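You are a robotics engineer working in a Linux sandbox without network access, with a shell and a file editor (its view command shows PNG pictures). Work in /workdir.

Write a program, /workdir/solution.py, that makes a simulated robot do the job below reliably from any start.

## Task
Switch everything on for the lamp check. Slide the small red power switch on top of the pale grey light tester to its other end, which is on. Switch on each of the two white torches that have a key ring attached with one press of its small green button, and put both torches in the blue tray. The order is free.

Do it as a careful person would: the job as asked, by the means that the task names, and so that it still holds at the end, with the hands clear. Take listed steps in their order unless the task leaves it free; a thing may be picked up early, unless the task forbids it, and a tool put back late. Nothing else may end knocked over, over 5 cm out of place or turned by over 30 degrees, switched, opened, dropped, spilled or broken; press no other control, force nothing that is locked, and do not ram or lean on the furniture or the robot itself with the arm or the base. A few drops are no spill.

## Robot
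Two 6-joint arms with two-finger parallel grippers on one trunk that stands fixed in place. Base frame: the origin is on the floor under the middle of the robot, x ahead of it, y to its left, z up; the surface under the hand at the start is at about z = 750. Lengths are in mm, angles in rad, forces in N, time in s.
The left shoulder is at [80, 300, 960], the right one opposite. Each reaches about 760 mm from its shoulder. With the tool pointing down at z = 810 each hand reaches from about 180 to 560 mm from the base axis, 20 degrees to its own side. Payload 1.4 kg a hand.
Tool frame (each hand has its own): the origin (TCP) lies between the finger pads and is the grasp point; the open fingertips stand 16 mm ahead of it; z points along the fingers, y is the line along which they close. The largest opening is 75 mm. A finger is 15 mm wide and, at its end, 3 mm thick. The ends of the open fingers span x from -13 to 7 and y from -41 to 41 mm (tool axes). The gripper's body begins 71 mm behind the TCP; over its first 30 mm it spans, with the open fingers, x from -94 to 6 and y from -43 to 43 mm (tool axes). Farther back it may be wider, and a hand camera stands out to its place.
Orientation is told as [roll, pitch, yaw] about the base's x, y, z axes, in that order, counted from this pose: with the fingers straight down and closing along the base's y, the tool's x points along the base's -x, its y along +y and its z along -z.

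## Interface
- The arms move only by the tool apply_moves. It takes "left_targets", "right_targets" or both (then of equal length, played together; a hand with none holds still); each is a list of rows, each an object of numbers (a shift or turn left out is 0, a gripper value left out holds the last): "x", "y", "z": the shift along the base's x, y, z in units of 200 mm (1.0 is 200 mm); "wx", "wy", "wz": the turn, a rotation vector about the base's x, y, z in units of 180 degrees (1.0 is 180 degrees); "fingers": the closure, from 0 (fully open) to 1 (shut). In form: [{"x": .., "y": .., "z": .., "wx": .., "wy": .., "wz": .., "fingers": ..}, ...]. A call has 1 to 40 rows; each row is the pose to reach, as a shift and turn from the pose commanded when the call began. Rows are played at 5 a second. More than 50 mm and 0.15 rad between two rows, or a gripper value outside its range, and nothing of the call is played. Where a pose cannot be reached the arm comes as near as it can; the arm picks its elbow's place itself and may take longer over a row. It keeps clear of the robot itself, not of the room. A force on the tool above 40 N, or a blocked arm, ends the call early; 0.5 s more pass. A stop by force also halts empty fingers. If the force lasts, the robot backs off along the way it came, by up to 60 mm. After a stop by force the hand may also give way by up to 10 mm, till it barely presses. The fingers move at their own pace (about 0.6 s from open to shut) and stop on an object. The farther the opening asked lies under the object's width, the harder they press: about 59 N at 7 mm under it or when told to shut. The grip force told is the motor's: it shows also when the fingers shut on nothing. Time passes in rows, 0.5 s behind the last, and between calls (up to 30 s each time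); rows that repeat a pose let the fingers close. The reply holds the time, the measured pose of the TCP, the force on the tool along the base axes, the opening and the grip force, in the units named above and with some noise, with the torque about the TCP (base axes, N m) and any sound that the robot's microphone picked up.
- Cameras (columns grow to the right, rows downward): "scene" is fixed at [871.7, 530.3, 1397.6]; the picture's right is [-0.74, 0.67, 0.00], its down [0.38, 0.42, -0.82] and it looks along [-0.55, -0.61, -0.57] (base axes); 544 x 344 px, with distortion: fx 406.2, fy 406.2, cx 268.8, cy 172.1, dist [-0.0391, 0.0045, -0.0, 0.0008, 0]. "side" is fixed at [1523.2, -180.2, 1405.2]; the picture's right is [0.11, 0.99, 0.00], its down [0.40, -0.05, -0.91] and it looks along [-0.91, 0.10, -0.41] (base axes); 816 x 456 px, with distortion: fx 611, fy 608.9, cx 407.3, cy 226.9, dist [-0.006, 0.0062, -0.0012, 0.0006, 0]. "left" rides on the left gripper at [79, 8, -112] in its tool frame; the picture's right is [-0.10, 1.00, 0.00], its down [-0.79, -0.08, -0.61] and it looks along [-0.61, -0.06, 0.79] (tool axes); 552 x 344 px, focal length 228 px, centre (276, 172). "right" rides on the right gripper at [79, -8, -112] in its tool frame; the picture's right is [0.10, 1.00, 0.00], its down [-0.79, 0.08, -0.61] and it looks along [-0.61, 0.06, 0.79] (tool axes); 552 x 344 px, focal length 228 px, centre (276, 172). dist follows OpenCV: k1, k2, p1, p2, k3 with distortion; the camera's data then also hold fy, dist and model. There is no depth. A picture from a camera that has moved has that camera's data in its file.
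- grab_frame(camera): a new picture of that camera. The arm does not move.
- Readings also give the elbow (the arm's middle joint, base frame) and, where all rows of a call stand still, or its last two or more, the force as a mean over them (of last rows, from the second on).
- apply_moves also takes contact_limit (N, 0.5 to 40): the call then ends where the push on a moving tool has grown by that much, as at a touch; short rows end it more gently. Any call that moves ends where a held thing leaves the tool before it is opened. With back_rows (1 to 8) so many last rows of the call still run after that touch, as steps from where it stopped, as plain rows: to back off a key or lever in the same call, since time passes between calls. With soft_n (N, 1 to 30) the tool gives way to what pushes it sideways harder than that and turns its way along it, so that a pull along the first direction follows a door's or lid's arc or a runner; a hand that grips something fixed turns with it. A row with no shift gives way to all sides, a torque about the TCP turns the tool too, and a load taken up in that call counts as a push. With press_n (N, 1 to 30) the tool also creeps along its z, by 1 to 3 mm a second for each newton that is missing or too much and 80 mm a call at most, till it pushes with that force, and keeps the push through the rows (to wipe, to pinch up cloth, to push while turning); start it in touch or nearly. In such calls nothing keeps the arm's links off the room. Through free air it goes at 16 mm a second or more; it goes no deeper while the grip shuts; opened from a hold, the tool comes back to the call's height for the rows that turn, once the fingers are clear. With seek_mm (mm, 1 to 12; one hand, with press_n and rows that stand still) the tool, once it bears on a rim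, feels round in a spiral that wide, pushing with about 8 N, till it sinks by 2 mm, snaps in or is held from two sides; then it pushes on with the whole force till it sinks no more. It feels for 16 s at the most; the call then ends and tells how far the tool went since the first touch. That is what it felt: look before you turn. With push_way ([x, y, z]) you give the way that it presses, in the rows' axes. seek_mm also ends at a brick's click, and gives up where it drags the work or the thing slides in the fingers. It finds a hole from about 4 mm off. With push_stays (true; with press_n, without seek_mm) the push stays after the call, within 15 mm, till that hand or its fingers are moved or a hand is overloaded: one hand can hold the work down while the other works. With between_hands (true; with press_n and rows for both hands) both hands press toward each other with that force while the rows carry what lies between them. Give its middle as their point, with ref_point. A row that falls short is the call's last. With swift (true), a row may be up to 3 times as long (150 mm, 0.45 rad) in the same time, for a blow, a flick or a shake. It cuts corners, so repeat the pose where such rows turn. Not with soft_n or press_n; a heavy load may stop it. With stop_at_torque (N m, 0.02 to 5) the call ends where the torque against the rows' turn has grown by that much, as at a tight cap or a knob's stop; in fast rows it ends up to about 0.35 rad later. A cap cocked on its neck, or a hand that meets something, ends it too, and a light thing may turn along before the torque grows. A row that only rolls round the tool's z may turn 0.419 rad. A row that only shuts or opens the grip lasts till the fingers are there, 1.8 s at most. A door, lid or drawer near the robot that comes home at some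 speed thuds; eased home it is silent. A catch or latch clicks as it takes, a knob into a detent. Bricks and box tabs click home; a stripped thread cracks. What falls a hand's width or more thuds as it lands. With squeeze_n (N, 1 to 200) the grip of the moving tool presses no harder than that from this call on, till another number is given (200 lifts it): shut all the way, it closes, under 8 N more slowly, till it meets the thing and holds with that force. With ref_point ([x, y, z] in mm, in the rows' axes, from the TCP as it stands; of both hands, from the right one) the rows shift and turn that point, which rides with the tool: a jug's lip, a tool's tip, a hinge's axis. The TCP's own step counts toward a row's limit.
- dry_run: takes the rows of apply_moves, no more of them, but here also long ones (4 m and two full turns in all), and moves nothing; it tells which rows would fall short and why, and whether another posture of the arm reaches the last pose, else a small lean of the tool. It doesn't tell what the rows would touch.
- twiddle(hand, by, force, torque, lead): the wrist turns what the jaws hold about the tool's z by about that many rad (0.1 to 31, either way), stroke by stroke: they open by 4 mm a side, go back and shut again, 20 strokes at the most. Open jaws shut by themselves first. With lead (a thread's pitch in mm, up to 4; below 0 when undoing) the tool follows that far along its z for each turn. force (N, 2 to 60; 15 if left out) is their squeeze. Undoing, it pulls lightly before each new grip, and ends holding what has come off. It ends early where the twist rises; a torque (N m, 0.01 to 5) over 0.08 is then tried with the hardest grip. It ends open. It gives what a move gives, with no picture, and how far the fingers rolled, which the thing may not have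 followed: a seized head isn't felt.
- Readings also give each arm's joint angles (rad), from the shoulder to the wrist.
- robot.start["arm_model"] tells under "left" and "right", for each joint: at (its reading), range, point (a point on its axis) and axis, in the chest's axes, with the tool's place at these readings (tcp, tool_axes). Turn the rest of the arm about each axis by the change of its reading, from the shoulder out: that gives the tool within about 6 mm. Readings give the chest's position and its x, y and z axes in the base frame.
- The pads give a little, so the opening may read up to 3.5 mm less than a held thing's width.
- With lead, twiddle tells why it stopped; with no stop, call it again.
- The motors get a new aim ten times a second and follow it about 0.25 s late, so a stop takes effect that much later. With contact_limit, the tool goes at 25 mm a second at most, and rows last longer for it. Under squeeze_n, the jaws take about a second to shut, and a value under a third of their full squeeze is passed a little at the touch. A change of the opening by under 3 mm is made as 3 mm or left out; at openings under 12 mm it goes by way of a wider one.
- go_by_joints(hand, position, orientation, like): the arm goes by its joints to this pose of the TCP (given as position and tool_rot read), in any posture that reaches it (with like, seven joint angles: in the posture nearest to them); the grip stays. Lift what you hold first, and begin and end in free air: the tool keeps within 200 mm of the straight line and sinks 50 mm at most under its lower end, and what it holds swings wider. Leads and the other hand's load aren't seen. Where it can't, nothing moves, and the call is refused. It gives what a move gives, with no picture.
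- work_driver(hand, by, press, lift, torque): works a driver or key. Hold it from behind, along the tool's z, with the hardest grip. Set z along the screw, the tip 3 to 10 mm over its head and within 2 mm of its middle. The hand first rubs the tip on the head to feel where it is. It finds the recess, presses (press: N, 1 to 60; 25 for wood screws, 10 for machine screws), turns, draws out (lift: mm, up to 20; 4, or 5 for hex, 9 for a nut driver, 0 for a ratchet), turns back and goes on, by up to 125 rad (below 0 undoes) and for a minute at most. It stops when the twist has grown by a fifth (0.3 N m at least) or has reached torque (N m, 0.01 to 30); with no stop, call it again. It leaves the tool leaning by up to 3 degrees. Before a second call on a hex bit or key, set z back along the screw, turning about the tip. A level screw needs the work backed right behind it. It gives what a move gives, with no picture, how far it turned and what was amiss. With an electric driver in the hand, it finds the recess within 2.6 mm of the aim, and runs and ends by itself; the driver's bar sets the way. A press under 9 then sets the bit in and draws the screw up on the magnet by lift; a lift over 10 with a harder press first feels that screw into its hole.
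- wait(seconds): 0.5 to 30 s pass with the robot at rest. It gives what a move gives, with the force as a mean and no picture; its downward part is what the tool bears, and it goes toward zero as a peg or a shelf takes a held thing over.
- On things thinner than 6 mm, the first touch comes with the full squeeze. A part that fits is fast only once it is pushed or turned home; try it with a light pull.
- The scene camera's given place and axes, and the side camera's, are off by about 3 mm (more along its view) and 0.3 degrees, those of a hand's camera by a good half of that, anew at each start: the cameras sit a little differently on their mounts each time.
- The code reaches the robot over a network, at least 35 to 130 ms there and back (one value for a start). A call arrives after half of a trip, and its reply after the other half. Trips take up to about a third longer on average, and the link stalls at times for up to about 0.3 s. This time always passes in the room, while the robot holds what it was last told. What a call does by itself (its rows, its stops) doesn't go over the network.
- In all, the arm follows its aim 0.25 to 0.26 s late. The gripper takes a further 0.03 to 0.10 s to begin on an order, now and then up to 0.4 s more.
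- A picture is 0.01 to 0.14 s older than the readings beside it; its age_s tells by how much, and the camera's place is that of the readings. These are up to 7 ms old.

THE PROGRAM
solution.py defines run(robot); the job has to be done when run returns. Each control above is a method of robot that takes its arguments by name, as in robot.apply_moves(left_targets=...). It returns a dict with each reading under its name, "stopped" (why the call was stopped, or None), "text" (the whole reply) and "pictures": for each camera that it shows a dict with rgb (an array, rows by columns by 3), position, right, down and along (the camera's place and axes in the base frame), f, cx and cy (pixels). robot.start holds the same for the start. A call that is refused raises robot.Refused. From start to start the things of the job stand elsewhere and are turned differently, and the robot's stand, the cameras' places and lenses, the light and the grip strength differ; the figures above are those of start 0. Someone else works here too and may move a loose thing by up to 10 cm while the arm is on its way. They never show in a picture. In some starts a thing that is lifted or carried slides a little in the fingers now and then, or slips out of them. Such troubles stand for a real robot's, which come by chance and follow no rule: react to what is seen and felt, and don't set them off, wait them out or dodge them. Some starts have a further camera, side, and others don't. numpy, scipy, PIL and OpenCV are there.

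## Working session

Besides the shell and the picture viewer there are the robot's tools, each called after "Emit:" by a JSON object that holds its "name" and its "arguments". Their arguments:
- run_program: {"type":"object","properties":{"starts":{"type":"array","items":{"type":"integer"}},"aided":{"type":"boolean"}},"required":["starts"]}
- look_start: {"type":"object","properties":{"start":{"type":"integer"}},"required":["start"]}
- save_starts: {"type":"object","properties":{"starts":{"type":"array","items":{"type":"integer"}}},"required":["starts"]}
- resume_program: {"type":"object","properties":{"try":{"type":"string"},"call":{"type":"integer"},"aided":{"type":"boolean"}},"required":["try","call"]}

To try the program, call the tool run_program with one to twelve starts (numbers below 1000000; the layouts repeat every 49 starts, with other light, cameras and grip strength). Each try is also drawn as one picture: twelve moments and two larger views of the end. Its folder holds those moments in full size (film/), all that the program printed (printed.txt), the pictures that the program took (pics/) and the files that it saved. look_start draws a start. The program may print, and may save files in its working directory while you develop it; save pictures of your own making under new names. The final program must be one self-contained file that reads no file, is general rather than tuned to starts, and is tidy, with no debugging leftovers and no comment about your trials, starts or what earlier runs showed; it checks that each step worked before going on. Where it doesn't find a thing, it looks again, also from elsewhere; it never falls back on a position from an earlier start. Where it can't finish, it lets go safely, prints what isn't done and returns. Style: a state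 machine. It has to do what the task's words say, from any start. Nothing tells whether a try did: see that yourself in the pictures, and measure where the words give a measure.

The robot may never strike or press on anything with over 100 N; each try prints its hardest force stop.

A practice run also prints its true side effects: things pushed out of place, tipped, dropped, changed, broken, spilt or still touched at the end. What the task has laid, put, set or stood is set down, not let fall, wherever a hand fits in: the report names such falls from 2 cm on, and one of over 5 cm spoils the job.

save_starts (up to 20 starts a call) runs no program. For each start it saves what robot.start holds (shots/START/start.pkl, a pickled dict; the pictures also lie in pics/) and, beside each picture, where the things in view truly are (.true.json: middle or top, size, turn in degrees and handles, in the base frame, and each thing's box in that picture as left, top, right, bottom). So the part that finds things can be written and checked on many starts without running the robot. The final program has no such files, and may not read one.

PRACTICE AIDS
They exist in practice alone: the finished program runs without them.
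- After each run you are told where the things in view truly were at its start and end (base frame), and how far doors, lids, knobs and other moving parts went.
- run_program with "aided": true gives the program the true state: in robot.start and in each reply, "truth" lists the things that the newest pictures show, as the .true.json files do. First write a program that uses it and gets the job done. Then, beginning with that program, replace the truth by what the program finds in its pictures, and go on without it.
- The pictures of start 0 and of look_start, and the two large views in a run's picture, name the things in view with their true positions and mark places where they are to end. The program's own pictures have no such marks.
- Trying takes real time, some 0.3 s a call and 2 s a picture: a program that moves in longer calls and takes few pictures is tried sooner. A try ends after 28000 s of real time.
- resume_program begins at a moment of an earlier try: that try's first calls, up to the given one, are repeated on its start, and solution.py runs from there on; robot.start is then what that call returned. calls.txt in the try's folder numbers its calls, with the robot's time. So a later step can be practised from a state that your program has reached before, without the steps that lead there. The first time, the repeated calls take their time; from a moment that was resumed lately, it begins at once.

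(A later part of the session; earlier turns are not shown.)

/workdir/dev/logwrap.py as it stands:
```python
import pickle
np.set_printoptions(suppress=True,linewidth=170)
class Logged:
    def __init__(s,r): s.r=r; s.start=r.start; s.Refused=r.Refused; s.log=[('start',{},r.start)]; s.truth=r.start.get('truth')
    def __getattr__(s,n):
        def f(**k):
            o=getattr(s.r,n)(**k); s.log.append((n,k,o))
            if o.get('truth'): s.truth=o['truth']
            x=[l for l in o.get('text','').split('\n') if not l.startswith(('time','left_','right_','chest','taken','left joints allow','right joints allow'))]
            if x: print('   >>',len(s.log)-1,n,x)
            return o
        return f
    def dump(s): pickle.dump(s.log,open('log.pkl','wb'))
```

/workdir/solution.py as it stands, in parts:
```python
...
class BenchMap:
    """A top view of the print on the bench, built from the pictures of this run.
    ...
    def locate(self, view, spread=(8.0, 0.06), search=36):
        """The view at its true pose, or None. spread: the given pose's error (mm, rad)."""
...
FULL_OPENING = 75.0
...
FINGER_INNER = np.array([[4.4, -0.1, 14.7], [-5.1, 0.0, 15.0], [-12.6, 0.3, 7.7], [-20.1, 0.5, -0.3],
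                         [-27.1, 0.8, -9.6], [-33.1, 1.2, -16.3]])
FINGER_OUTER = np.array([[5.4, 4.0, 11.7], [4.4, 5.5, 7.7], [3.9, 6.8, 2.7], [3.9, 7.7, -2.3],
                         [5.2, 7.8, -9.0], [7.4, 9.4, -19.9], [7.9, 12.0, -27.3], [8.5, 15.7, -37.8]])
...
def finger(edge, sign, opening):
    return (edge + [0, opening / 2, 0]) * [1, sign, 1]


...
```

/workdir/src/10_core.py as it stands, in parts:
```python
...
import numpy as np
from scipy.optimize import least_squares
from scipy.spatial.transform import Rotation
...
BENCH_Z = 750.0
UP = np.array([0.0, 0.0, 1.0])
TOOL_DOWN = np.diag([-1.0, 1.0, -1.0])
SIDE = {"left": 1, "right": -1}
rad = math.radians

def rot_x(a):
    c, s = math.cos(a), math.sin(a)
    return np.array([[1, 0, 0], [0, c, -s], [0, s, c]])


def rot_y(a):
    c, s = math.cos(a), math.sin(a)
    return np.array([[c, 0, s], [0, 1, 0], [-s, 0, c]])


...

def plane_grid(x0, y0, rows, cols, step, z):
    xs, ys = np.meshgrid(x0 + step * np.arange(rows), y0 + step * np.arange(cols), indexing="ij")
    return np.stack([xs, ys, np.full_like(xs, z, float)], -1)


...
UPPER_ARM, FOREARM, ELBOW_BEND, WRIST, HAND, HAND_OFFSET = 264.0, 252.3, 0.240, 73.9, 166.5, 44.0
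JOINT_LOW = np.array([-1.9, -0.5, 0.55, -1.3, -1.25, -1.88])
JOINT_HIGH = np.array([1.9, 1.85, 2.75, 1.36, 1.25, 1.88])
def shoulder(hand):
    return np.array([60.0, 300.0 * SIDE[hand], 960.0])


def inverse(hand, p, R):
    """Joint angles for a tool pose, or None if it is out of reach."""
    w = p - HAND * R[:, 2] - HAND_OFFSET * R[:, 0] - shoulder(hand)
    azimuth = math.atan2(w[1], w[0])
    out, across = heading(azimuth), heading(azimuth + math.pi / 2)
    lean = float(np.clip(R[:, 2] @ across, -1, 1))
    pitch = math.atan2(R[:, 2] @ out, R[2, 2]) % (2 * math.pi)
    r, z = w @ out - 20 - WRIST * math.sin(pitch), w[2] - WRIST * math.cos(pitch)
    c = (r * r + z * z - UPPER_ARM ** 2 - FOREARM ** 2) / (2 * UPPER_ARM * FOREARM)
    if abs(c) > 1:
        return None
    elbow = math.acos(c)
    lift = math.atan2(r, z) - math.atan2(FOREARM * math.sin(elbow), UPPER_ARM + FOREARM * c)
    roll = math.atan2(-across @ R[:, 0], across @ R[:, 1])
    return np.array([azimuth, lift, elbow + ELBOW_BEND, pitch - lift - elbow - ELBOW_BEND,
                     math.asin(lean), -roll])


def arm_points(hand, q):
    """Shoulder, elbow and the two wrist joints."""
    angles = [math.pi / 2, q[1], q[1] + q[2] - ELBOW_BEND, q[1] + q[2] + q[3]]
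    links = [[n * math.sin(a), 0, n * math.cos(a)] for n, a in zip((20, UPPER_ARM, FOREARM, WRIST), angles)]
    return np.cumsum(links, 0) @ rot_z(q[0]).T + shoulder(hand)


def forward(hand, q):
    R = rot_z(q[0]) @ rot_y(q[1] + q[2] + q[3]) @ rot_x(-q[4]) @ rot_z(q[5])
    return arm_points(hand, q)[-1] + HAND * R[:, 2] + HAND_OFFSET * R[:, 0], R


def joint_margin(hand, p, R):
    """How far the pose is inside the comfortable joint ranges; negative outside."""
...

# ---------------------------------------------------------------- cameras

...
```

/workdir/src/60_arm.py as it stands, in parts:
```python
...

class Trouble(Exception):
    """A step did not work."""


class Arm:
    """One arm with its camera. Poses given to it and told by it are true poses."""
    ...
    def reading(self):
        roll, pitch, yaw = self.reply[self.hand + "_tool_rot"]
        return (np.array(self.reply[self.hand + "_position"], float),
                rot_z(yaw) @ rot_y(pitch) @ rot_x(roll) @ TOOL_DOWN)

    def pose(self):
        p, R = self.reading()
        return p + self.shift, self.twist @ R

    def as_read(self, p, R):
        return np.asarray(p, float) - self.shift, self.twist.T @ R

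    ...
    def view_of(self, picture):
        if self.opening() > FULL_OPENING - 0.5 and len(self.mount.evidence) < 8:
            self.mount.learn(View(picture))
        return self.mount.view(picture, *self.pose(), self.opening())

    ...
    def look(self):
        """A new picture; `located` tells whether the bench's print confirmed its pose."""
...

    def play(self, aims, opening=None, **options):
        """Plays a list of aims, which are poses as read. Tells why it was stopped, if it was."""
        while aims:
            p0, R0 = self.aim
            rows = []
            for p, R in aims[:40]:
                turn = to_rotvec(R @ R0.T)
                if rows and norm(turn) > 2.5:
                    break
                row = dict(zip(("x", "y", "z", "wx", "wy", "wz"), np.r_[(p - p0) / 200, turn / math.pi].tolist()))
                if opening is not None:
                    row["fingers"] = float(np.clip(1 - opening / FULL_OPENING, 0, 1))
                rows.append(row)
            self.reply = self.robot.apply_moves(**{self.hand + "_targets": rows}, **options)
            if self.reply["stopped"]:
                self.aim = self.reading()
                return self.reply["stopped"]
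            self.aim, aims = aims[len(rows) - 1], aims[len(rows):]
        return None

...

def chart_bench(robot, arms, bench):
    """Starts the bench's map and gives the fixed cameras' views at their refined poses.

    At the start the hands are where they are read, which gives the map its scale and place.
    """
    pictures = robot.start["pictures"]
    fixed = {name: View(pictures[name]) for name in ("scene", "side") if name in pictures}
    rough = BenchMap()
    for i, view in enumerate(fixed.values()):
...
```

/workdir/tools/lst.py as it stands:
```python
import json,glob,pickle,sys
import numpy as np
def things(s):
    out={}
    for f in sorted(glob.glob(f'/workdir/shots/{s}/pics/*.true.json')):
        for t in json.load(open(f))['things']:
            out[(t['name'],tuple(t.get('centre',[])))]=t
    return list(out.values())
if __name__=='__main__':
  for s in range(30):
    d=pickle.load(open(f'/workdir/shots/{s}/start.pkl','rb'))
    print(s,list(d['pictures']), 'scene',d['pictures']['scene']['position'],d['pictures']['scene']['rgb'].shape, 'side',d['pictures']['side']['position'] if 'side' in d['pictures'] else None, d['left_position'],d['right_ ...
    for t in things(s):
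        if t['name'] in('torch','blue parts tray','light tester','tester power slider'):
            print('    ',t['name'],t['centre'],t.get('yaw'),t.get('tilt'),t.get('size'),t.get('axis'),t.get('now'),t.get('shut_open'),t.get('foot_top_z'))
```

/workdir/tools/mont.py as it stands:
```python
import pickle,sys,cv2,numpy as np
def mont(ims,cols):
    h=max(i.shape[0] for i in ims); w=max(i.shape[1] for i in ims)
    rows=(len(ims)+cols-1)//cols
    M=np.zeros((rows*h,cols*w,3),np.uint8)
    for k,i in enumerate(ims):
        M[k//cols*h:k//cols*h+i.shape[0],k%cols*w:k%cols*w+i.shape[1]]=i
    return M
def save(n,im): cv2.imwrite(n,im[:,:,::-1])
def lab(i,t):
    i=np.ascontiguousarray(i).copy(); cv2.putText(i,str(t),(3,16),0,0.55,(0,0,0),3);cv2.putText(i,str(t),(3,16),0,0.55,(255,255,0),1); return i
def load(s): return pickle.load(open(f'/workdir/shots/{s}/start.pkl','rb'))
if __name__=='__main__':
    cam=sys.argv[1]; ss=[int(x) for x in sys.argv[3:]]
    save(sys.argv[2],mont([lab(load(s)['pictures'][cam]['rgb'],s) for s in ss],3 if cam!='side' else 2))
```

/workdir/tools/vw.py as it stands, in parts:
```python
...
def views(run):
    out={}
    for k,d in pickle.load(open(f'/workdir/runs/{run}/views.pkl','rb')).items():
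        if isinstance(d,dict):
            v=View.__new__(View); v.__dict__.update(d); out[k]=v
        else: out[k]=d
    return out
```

View /workdir/start0/pics/000_scene.png

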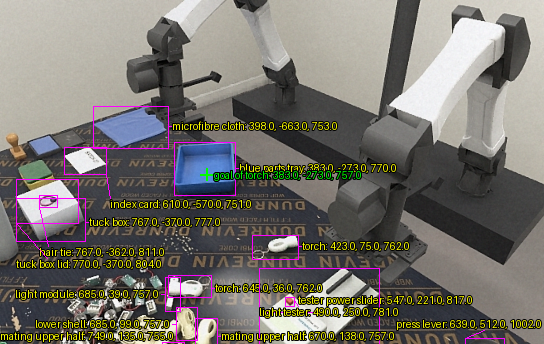

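```bash
cd /workdir && cat dev/e7.py; ls runs; ls runs/010_start25 runs/010_start25/pics | head -60; ls v | head -100
```

```text
import sys,os
def run(robot):
    r=Logged(robot); views={}
    so=sys.stdout; sys.stdout=open('dbg.txt','w')
    def tr(n): return [t for t in r.truth if t['name']==n]
    try:
        bench=BenchMap(); arms=[Arm(r,h,bench) for h in ('left','right')]
        fixed=chart_bench(r,arms,bench); A,B=arms
        S=tr('tester power slider')[0]; T=tr('light tester')[0]; Y=tr('blue parts tray')[0]; print(S,T,Y)
        s=np.array(S['centre']); yaw=rad(T['yaw']+90); ax=heading(yaw)
        def look(A,n):
            v=A.look(); views[n]=v; print(n,v.located,A.pose()[0].round(1),A.shift.round(1),[(t['centre'],t.get('now')) for t in tr('tester power slider')+tr('light tester')])
        for n,(d,z,y,pi) in enumerate(((-60,900,0,0),(-20,900,0,20),(-60,900,-60,0),(-60,900,60,0),(-30,860,0,30))):
            p=s+ax*d; p[2]=z; R=tool_axes(yaw+rad(y),rad(pi)); print(joint_margin('left',p,R))
            if joint_margin('left',p,R)>0: A.joint(p,R); look(A,f'pre{n}')
        R=tool_axes(yaw,rad(30)); tip=np.array([-5,0,15.])
        def at(d,z): 
            p=s+ax*d; p[2]=z; return p-R@tip
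        A.line(at(-16,835),R,opening=0,squeeze_n=30); look(A,'closed')
        A.line(at(-16,820),R,10); A.settle(at(-16,820),R); look(A,'low')
        for d in (-8,-4,0,4,7,10):
            print('push',d,A.line(at(d,820),R,2),A.reply['left_ft_force']); look(A,f'push{d}')
        A.line(at(-5,850),R); A.line(at(-30,870),R,opening=75); look(A,'post0')
        p=s+ax*-20; p[2]=900; A.joint(p,tool_axes(yaw,rad(20))); look(A,'post1')
        y=np.array(Y['centre'])
        for n,yy in enumerate((0,50)):
            d=y-shoulder('right'); az=math.atan2(d[1],d[0]); p=y-heading(az)*40; p[2]=930; R=tool_axes(az+rad(yy))
            if joint_margin('right',p,R)>0: B.joint(p,R); look(B,f'tray{n}')
        B.joint(np.array([400,-220,900.]),tool_axes(rad(90),rad(30)))
        for n,yy in enumerate((0,-50,-110,50)):
            A.joint(np.array([400,90,880.]),tool_axes(rad(yy))); look(A,f'self{n}'); views[f'pose{n}']=A.pose(); look(B,f'other{n}')
            for c in fixed:
                v=View(r.grab_frame(camera=c)['pictures'][c]).placed(fixed[c].c,fixed[c].R); views[f'{c}{n}']=v
    finally:
        r.dump(); sys.stdout=so
        pickle.dump({k:(v.__dict__ if isinstance(v,View) else v) for k,v in views.items()},open('views.pkl','wb'))
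003_start1
004_start5
005_start5
006_start28
007_start5
008_start1
008_start10
008_start19
008_start5
009_start19
009_start25
009_start27
009_start29
010_start25
010_start29
011_start13
011_start20
011_start24
012_start13
012_start20
runs/010_start25:
calls.txt
dbg.txt
film
film.png
log.pkl
pics
printed.txt
solution.py
views.pkl

runs/010_start25/pics:
000_left.json
000_left.png
000_right.json
000_right.png
000_scene.json
000_scene.png
000_side.json
000_side.png
002_left.json
002_left.png
005_left.json
005_left.png
007_left.json
007_left.png
010_left.json
010_left.png
012_left.json
012_left.png
019_left.json
019_left.png
022_left.json
022_left.png
024_left.json
024_left.png
026_left.json
026_left.png
029_left.json
029_left.png
031_left.json
031_left.png
033_left.json
033_left.png
037_left.json
037_left.png
039_left.json
039_left.png
042_right.json
042_right.png
044_right.json
044_right.png
048_left.json
048_left.png
049_right.json
049_right.png
050_scene.json
050_scene.png
051_side.json
051_side.png
a.png
b.png
c.png
map0.png
map1.png
```

```bash
cd /workdir && python tools/mont.py left v/l1.png 0 3 6 8 12 15 17 21 27 && python - <<'E'
import sys; sys.path.insert(0,'tools')
from lst import *
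import collections
for s in range(30):
    T=things(s); out=[]
    for t in T:
        if t['name']=='torch' and t['centre'][1]<500:
            d=sorted((round(float(np.hypot(*(np.array(o['centre'][:2])-t['centre'][:2])))),o['name'],o.get('foot_top_z',[0,0])[1]) for o in T if o is not t and 'centre' in o)
            if d[0][0]<75: out.append((t['centre'][:2],t['yaw'],d[:2]))
    if out: print(s,out)
print(collections.Counter(t['name'] for s in range(30) for t in things(s)).most_common())
E
```

```text
0 [([645.0, 36.0], -44.0, [(40, 'light module', 766.0), (75, 'lower shell', 771.0)])]
2 [([651.0, -103.0], -110.0, [(46, 'light module', 761.0), (69, 'light module', 761.0)])]
4 [([540.0, 93.0], 13.0, [(13, 'torch button', 0), (92, 'mating upper half', 763.0)])]
11 [([627.0, 108.0], -1.0, [(70, 'tester power slider', 0), (95, 'mating upper half', 763.0)])]
17 [([599.0, 150.0], -66.0, [(72, 'mating upper half', 763.0), (88, 'tester power slider', 0)])]
23 [([553.0, 147.0], 158.0, [(68, 'mating upper half', 763.0), (93, 'tester power slider', 0)])]
26 [([372.0, 8.0], 123.0, [(12, 'torch button', 0), (141, 'torch', 779.0)])]
[('torch', 69), ('mating upper half', 59), ('light module', 38), ('tester power slider', 30), ('blue parts tray', 30), ('light tester', 30), ('press ram', 29), ('lower shell', 28), ('hair tie', 26), ('press lever', 25), ('tuck box lid', 25), ('index card', 24), ('microfibre cloth', 19), ('tuck box', 19), ('screw jar', 15), ('steel parts dish', 9), ('torch button', 2), ('screwdriver direction slider', 1), ('cordless screwdriver', 1), ('screwdriver run key', 1)]
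```

View /workdir/v/l1.png

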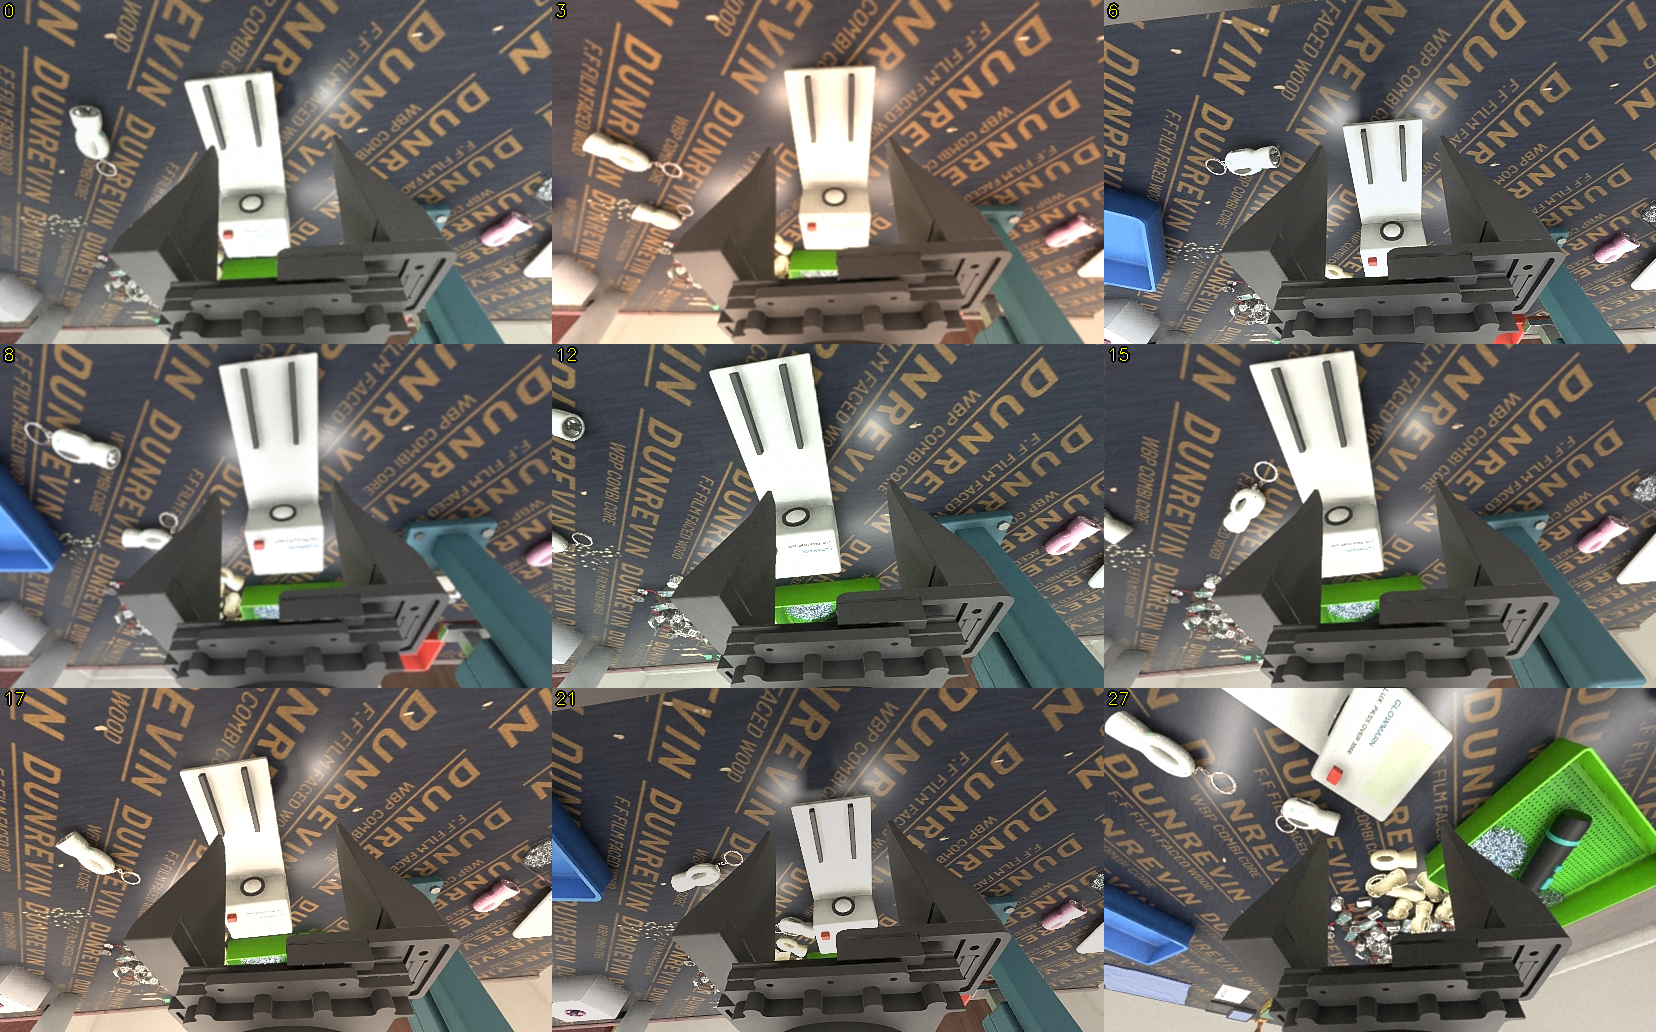

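```bash
cd /workdir && mkdir -p old && cp -r src old/src1 && python - <<'E'
s=open('src/10_core.py').read()
a=s.index('def rot_x'); b=s.index('def plane_grid')
s=s[:a]+'''def euler(order, *angles):
    """Rotation matrices from angles, which may be arrays."""
    angles = np.stack(np.broadcast_arrays(*angles), -1)
    matrices = Rotation.from_euler(order, angles.reshape(-1, len(order))).as_matrix()
    return matrices.reshape(angles.shape[:-1] + (3, 3))


def rot_z(a):
    return euler("z", a)


def tool_axes(yaw, pitch=0.0, roll=0.0):
    """Fingers down, camera behind; pitch leans the fingers forward, roll to the left."""
    return euler("ZXY", yaw, roll, -pitch) @ TOOL_DOWN


def to_rotvec(R):
    return Rotation.from_matrix(R).as_rotvec()


def from_rotvec(v):
    return Rotation.from_rotvec(v).as_matrix()


def turned(R, v):
    return (R @ np.asarray(v, float)[..., None])[..., 0]


def norm(v):
    return np.linalg.norm(v, axis=-1)


def dot(a, b):
    return (a * b).sum(-1)


def wrap(a):
    return (a + math.pi) % (2 * math.pi) - math.pi


def heading(a):
    return np.stack([np.cos(a), np.sin(a), np.zeros_like(a)], -1)


def combinations(*values):
    """One flat array per list of values, which together run through all their combinations."""
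    return [a.ravel() for a in np.meshgrid(*values, indexing="ij")]


def polyline(corners, spacing):
    corners = np.asarray(corners, float)
    pieces = [np.linspace(a, b, math.ceil(norm(b - a) / spacing), endpoint=False)
              for a, b in zip(corners, corners[1:])]
    return np.vstack(pieces + [corners[-1:]])


'''+s[b:]
a=s.index('def inverse'); b=s.index('# ---------------------------------------------------------------- cameras')
s=s[:a]+'''def inverse(hand, p, R):
    """Joint angles for tool poses; out of reach, the elbow comes out straight."""
    w = p - HAND * R[..., 2] - HAND_OFFSET * R[..., 0] - shoulder(hand)
    azimuth = np.arctan2(w[..., 1], w[..., 0])
    out, across = heading(azimuth), heading(azimuth + math.pi / 2)
    pitch = np.arctan2(dot(R[..., 2], out), R[..., 2, 2]) % (2 * math.pi)
    r, z = dot(w, out) - 20 - WRIST * np.sin(pitch), w[..., 2] - WRIST * np.cos(pitch)
    c = np.clip((r * r + z * z - UPPER_ARM ** 2 - FOREARM ** 2) / (2 * UPPER_ARM * FOREARM), -1, 1)
    elbow = np.arccos(c)
    lift = np.arctan2(r, z) - np.arctan2(FOREARM * np.sin(elbow), UPPER_ARM + FOREARM * c)
    lean = np.arcsin(np.clip(dot(R[..., 2], across), -1, 1))
    roll = np.arctan2(dot(R[..., 0], across), dot(R[..., 1], across))
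    return np.stack([azimuth, lift, elbow + ELBOW_BEND, pitch - lift - elbow - ELBOW_BEND, lean, roll], -1)


def forward(hand, q):
    azimuth, lift, elbow, wrist, lean, roll = np.moveaxis(q, -1, 0)
    links = (UPPER_ARM, lift), (FOREARM, lift + elbow - ELBOW_BEND), (WRIST, lift + elbow + wrist)
    r, z = 20 + sum(n * np.sin(a) for n, a in links), sum(n * np.cos(a) for n, a in links)
    R = euler("ZYX", azimuth, lift + elbow + wrist, -lean) @ rot_z(roll)
    p = shoulder(hand) + r[..., None] * heading(azimuth) + z[..., None] * UP
    return p + HAND * R[..., 2] + HAND_OFFSET * R[..., 0], R


def joint_margin(hand, p, R):
    """How far poses are inside the joint ranges (rad); negative outside."""
    q = inverse(hand, p, R)
    return np.minimum(q - JOINT_LOW, JOINT_HIGH - q).min(-1)


'''+s[b:]
open('src/10_core.py','w').write(s)
E
python - <<'E'
import numpy as np
old={}; exec(open('/workdir/old/src1/10_core.py').read(),old)
exec(open('/workdir/src/10_core.py').read())
rng=np.random.default_rng(0)
Q=rng.uniform(JOINT_LOW,JOINT_HIGH,(200,6)); Q[:,0]*=.5; Q[:,1]=np.abs(Q[:,1])*.5+.2
P,R=forward('left',Q)
print(max(np.abs(old['forward']('left',q)[0]-p).max() for q,p in zip(Q,P)), np.median(np.abs(inverse('left',P,R)-Q).max(1)))
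print(forward('left',Q[0])[0],P[0],inverse('left',P[0],R[0]),Q[0]); print(np.abs(tool_axes(.3,.2,.1)-old['tool_axes'](.3,.2,.1)).max(), rot_z(.3).shape, heading(.3))
import time; t=time.time(); y,p,r=combinations(np.arange(100),np.arange(100),np.arange(10.)); R=tool_axes(y,p,r); m=joint_margin('left',np.array([400,200,800.]),R); print(time.time()-t)
E
```

```text
2.2737367544323206e-13 4.440892098500626e-16
[ 206.85416493  492.92876641 1564.2995009 ] [ 206.85416493  492.92876641 1564.2995009 ] [0.26022721 0.26699939 0.64014175 5.02714882 0.7831756  1.55196097] [ 0.26022721  0.26699939  0.64014175 -1.25603649  0.7831756   1.55196097]
1.1102230246251565e-16 (3, 3) [0.95533649 0.29552021 0.        ]
0.17641711235046387
```

```bash
cd /workdir && python - <<'E'
import pickle,sys; sys.path.insert(0,'tools')
from mont import *
d=pickle.load(open('runs/010_start25/views.pkl','rb')); print(list(d))
save('v/a.png',mont([lab(d[k]['rgb'],k) for k in ('pre0','pre1','pre4','low','post0','post1','tray0','tray1','self0') if k in d],3))
E
```

```text
['pre1', 'pre2', 'pre3', 'pre4', 'closed', 'low', 'push-8', 'push-4', 'push0', 'push4', 'push7', 'push10', 'post0', 'post1', 'tray0', 'tray1', 'self0', 'pose0', 'other0', 'scene0', 'side0', 'self1', 'pose1', 'other1', 'scene1', 'side1', 'self2', 'pose2', 'other2', 'scene2', 'side2', 'self3', 'pose3', 'other3', 'scene3', 'side3']
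```

View /workdir/v/a.png

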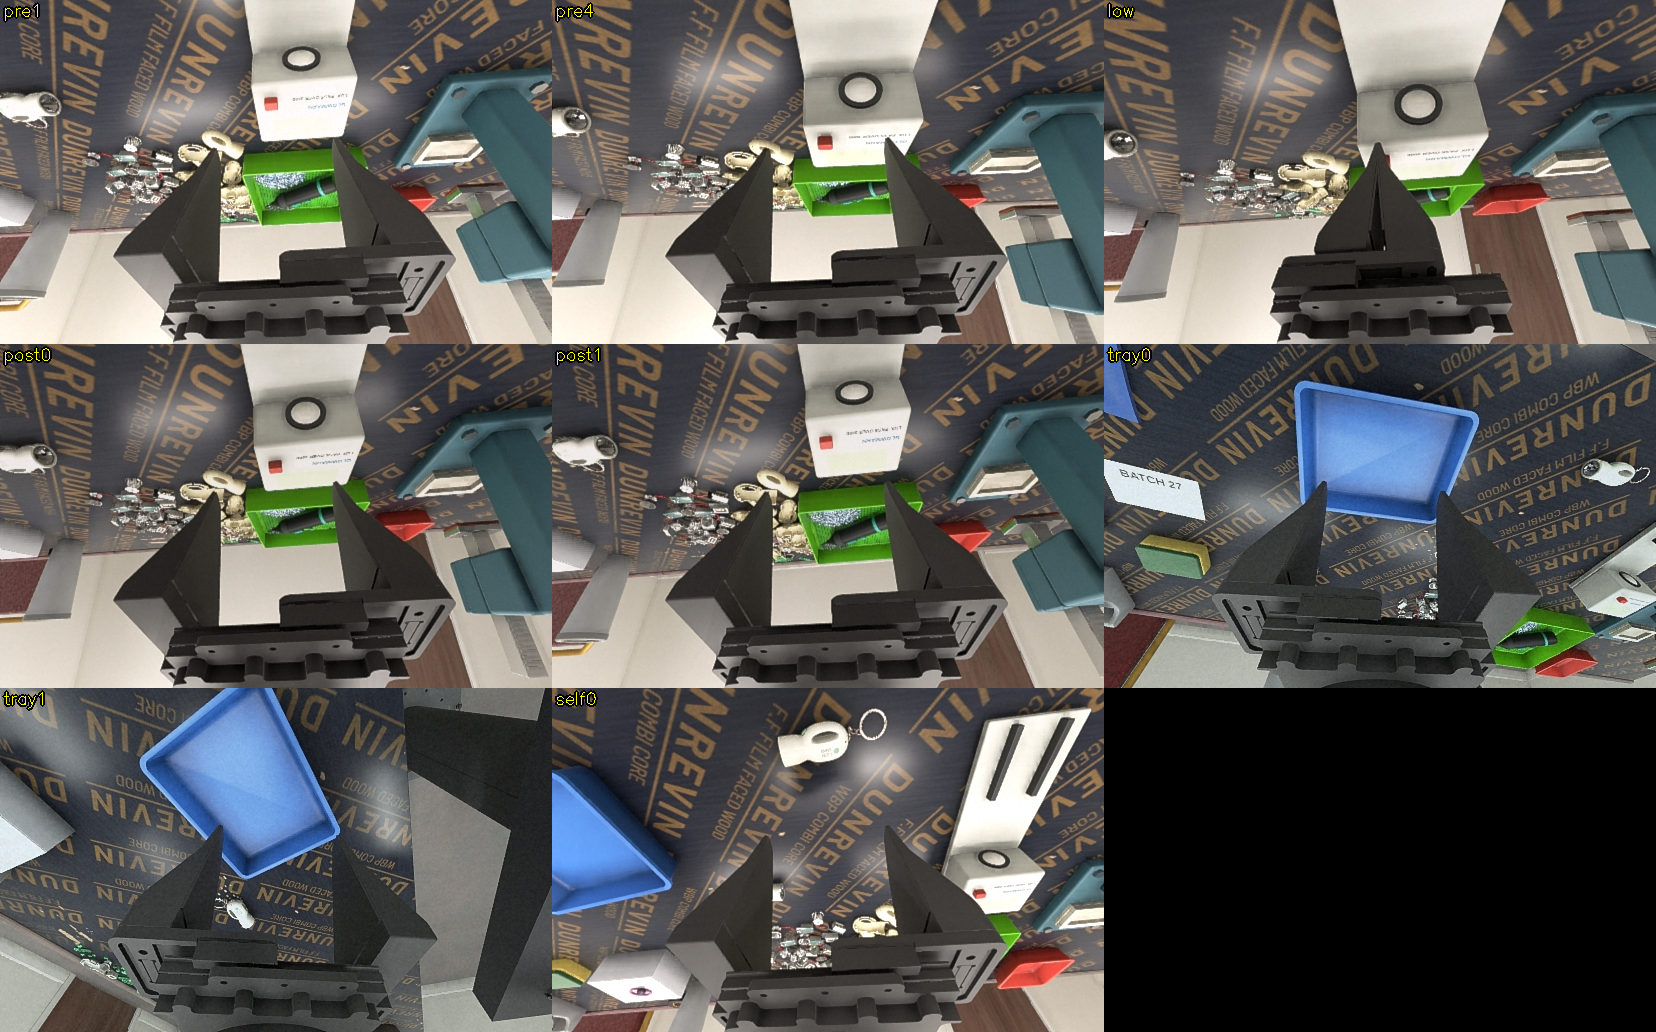

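```bash
cd /workdir && python - <<'E'
s=open('src/10_core.py').read()
s=s.replace('''    """Joint angles for tool poses; out of reach, the elbow comes out straight."""''','''    """Joint angles for tool poses; for one out of reach, those of the nearest pose."""''')
s=s.replace("(2 * UPPER_ARM * FOREARM), -1, 1)","(2 * UPPER_ARM * FOREARM), -1, 0.97)")
s=s.replace("from scipy.optimize import least_squares","from scipy.ndimage import maximum_filter1d\nfrom scipy.optimize import least_squares")
open('src/10_core.py','w').write(s)
E
rm src/40_torch.py
cat > src/50_terrain.py <<'E'
# ---------------------------------------------------------------- what stands in the way

def gripper_points(opening):
    """Points all over the underside of the gripper and its camera, in the tool frame."""
    front = polyline(np.vstack([FINGER_INNER, [[-55, 1.5, -40], [-97, 2, -58]]]), 6)
    back = polyline(np.vstack([FINGER_OUTER, [[9, 24, -55]]]), 6)
    thickness = np.interp(-front[:, 2], [-15, -8, 9, 38, 55], [3, 5.5, 8, 16, 24])
    edges = np.vstack([front, front + np.outer(thickness, [0, 1, 0]), back, back * [1, 0, 1]])
    half = max(opening / 2 + 24, 45)
    plate = combinations(np.linspace(-97, 8, 10), np.linspace(-half, half, 10), [-58.0])
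    camera = combinations([20, 35, 50, 65, 77, 88, 100], [-20, -10, 0, 10, 20], [-110.0])
    return np.vstack([finger(edges, 1, opening), finger(edges, -1, opening),
                      np.stack(plate, -1), np.stack(camera, -1)])


class Terrain:
    """The height of the bench and of what stands on it, as a map."""

    STEP = 3.0
    GRID = plane_grid(60, -660, 270, 440, STEP, BENCH_Z)

    def __init__(self, heights):
        self.heights = np.array(heights, np.float32)
        self.widened = {}

    def cells(self, points):
        index = (np.asarray(points)[..., :2] - self.GRID[0, 0, :2]) / self.STEP
        return np.clip(index.round().astype(np.int32), 0, np.array(self.heights.shape, np.int32) - 1)

    def area(self, points):
        mask = np.zeros(self.heights.shape, np.uint8)
        cv2.fillConvexPoly(mask, cv2.convexHull(np.ascontiguousarray(self.cells(points)[:, ::-1])), 1)
        return mask > 0

    def at(self, values, points):
        return values[tuple(np.moveaxis(self.cells(points), -1, 0))]

    def clearance(self, p, R, points, margin):
        """For tool poses, the least height of the points over anything within margin of them."""
        if margin not in self.widened:
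            size = 2 * round(margin / self.STEP) + 1
            self.widened[margin] = cv2.dilate(self.heights, cv2.getStructuringElement(cv2.MORPH_ELLIPSE, (size, size)))
        placed = p[..., None, :] + points @ np.swapaxes(R, -1, -2)
        return (placed[..., 2] - self.at(self.widened[margin], placed)).min(-1)

    def room(self, above):
        """The distance from each cell to the nearest one that is higher than `above`."""
        return self.STEP * cv2.distanceTransform((self.heights <= above).astype(np.uint8), cv2.DIST_L2, 5)


E
python - <<'E'
s=open('/workdir/src/60_arm.py').read()
s=s.replace('''        return (np.array(self.reply[self.hand + "_position"], float),
                rot_z(yaw) @ rot_y(pitch) @ rot_x(roll) @ TOOL_DOWN)''','''        return np.array(self.reply[self.hand + "_position"], float), euler("ZYX", yaw, pitch, roll) @ TOOL_DOWN''')
a=s.index('    def play('); b=s.index('def chart_bench')
s=s[:a]+'''    def ease(self, p, R):
        """The joints' margin at poses and on the way down to them, up to a comfortable one."""
        p, R = self.as_read(p, R)
        margin = np.minimum(joint_margin(self.hand, p, R), joint_margin(self.hand, p + HOVER * UP, R))
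        return np.where(p[..., 1] * SIDE[self.hand] > -150, np.minimum(margin, 0.3), -1.0)

    def play(self, aims, opening=None, **options):
        """Plays a list of aims, which are poses as read."""
        while aims:
            p0, R0 = self.aim
            rows = []
            for p, R in aims[:40]:
                turn = to_rotvec(R @ R0.T)
                if rows and norm(turn) > 2.0:
                    break
                row = dict(zip(("x", "y", "z", "wx", "wy", "wz"), np.r_[(p - p0) / 200, turn / math.pi].tolist()))
                if opening is not None:
                    row["fingers"] = float(np.clip(1 - opening / FULL_OPENING, 0, 1))
                rows.append(row)
            self.reply = self.robot.apply_moves(**{self.hand + "_targets": rows}, **options)
            if self.reply["stopped"]:
                self.aim = self.reading()
                raise Trouble(f"the {self.hand} arm was stopped: {self.reply['stopped']}")
            self.aim, aims = aims[len(rows) - 1], aims[len(rows):]

    def rows_through(self, aims, step, hold=2):
        """Short enough steps from the present aim through these ones."""
        rows = [self.aim]
        for p, R in aims:
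            p0, R0 = rows[-1]
            turn = to_rotvec(R @ R0.T)
            n = max(1, math.ceil(norm(p - p0) / step), math.ceil(norm(turn) / 0.12))
            rows += [(p0 + (p - p0) * i / n, from_rotvec(turn * i / n) @ R0) for i in range(1, n + 1)]
        return rows[1:] + rows[-1:] * hold

    def within_reach(self, p, R):
        return forward(self.hand, inverse(self.hand, p, R))

    def line(self, p, R, step=15, **options):
        self.play(self.rows_through([self.within_reach(*self.as_read(p, R))], step), **options)

    def rise(self, height, **options):
        p, R = self.pose()
        self.line(p + height * UP, R, **options)

    def travel(self, p, R, terrain, points, gap, step=35, low=False, **options):
        """Goes to a pose, or as far above it as keeps the points `gap` over the terrain all the way.

        With `low` it goes no higher than that either.
        """
        q0, q1 = inverse(self.hand, *self.aim), inverse(self.hand, *self.as_read(p, R))
        P, A = forward(self.hand, np.linspace(q0, q1, 9))
        turn = norm(to_rotvec(A[1:] @ np.swapaxes(A[:-1], 1, 2))).max()
        count = math.ceil(8 * max(norm(np.diff(P, axis=0)).max() / (0.7 * step), turn / 0.11, 0.1))
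        P, A = forward(self.hand, np.linspace(q0, q1, count + 1))
        heights = P[:, 2] + gap - terrain.clearance(P + self.shift, self.twist @ A, points, 18)
        heights = maximum_filter1d(heights if low else np.maximum(heights, P[:, 2]), 3)
        index = np.arange(count + 1)
        P[:, 2] = (heights - 0.6 * step * np.abs(index[:, None] - index)).max(1)
        aims = list(zip(*self.within_reach(P, A)))
        self.play(self.rows_through(aims[:1] + aims, step), **options)

    def settle(self, p, R, tolerance=0.6, tries=5):
        """Works the joints' friction out of the last millimetres, then lets them rest."""
        goal = self.as_read(p, R)
        wanted = inverse(self.hand, *goal)
        for _ in range(tries):
            now = self.reading()
            if norm(now[0] - goal[0]) < tolerance and norm(to_rotvec(now[1] @ goal[1].T)) < 0.02:
                break
            q, aimed = inverse(self.hand, *now), inverse(self.hand, *self.aim)
            way = np.sign(wanted - q)
            slack = np.maximum(self.FRICTION - (aimed - q) * way, 0) * (np.abs(wanted - q) > 0.0015)
            lead = np.clip(aimed - q + slack * way, -0.03, 0.03)
            self.play(self.rows_through([forward(self.hand, wanted + lead)], 10))
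        self.play(self.rows_through([self.reading()], 10, hold=1))

    def grip(self, opening, force=200, hold=3):
        self.play([self.aim] * hold, opening, squeeze_n=force)


'''+s[b:]
s=s.replace('''class Trouble(''','''HOVER = 55.0


class Trouble(''')
open('/workdir/src/60_arm.py','w').write(s)
E
cat > dev/e9.py <<'E'
import sys,os
def run(robot):
    r=Logged(robot); views={}
    so=sys.stdout; sys.stdout=open('dbg.txt','w')
    try:
        bench=BenchMap(); arms=[Arm(r,h,bench) for h in ('left','right')]
        fixed=chart_bench(r,arms,bench); views.update(fixed)
        terrain=Terrain(np.full(Terrain.GRID.shape[:2],815.))
        for A in arms:
            v=A.view_of(r.start['pictures'][A.hand]); views[A.hand+'0']=bench.locate(v) or v
        for A in arms:
            s=SIDE[A.hand]
            for n,(x,y,z,yaw,pitch) in enumerate(((370,120,925,-15,0),(520,130,940,-15,12))):
                p,R=np.array([x,y*s,z],float),tool_axes(rad(yaw*s),rad(pitch)); print(joint_margin(A.hand,p,R))
                A.travel(p,R,terrain,gripper_points(75),25); v=A.look(); views[f'{A.hand}{n+1}']=v; print(v.located,A.shift.round(1),np.degrees(to_rotvec(A.twist)).round(1))
            if A is arms[0]: A.travel(*A.home,terrain,gripper_points(75),25)
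    finally:
        sys.stdout=so
        pickle.dump({k:(v.__dict__ if isinstance(v,View) else v) for k,v in views.items()},open('views.pkl','wb'))
E
cat src/*.py dev/logwrap.py dev/e9.py > solution.py; python -c "
exec(open('solution.py').read()); print(gripper_points(48).shape)"
```

```text
(299, 3)
```

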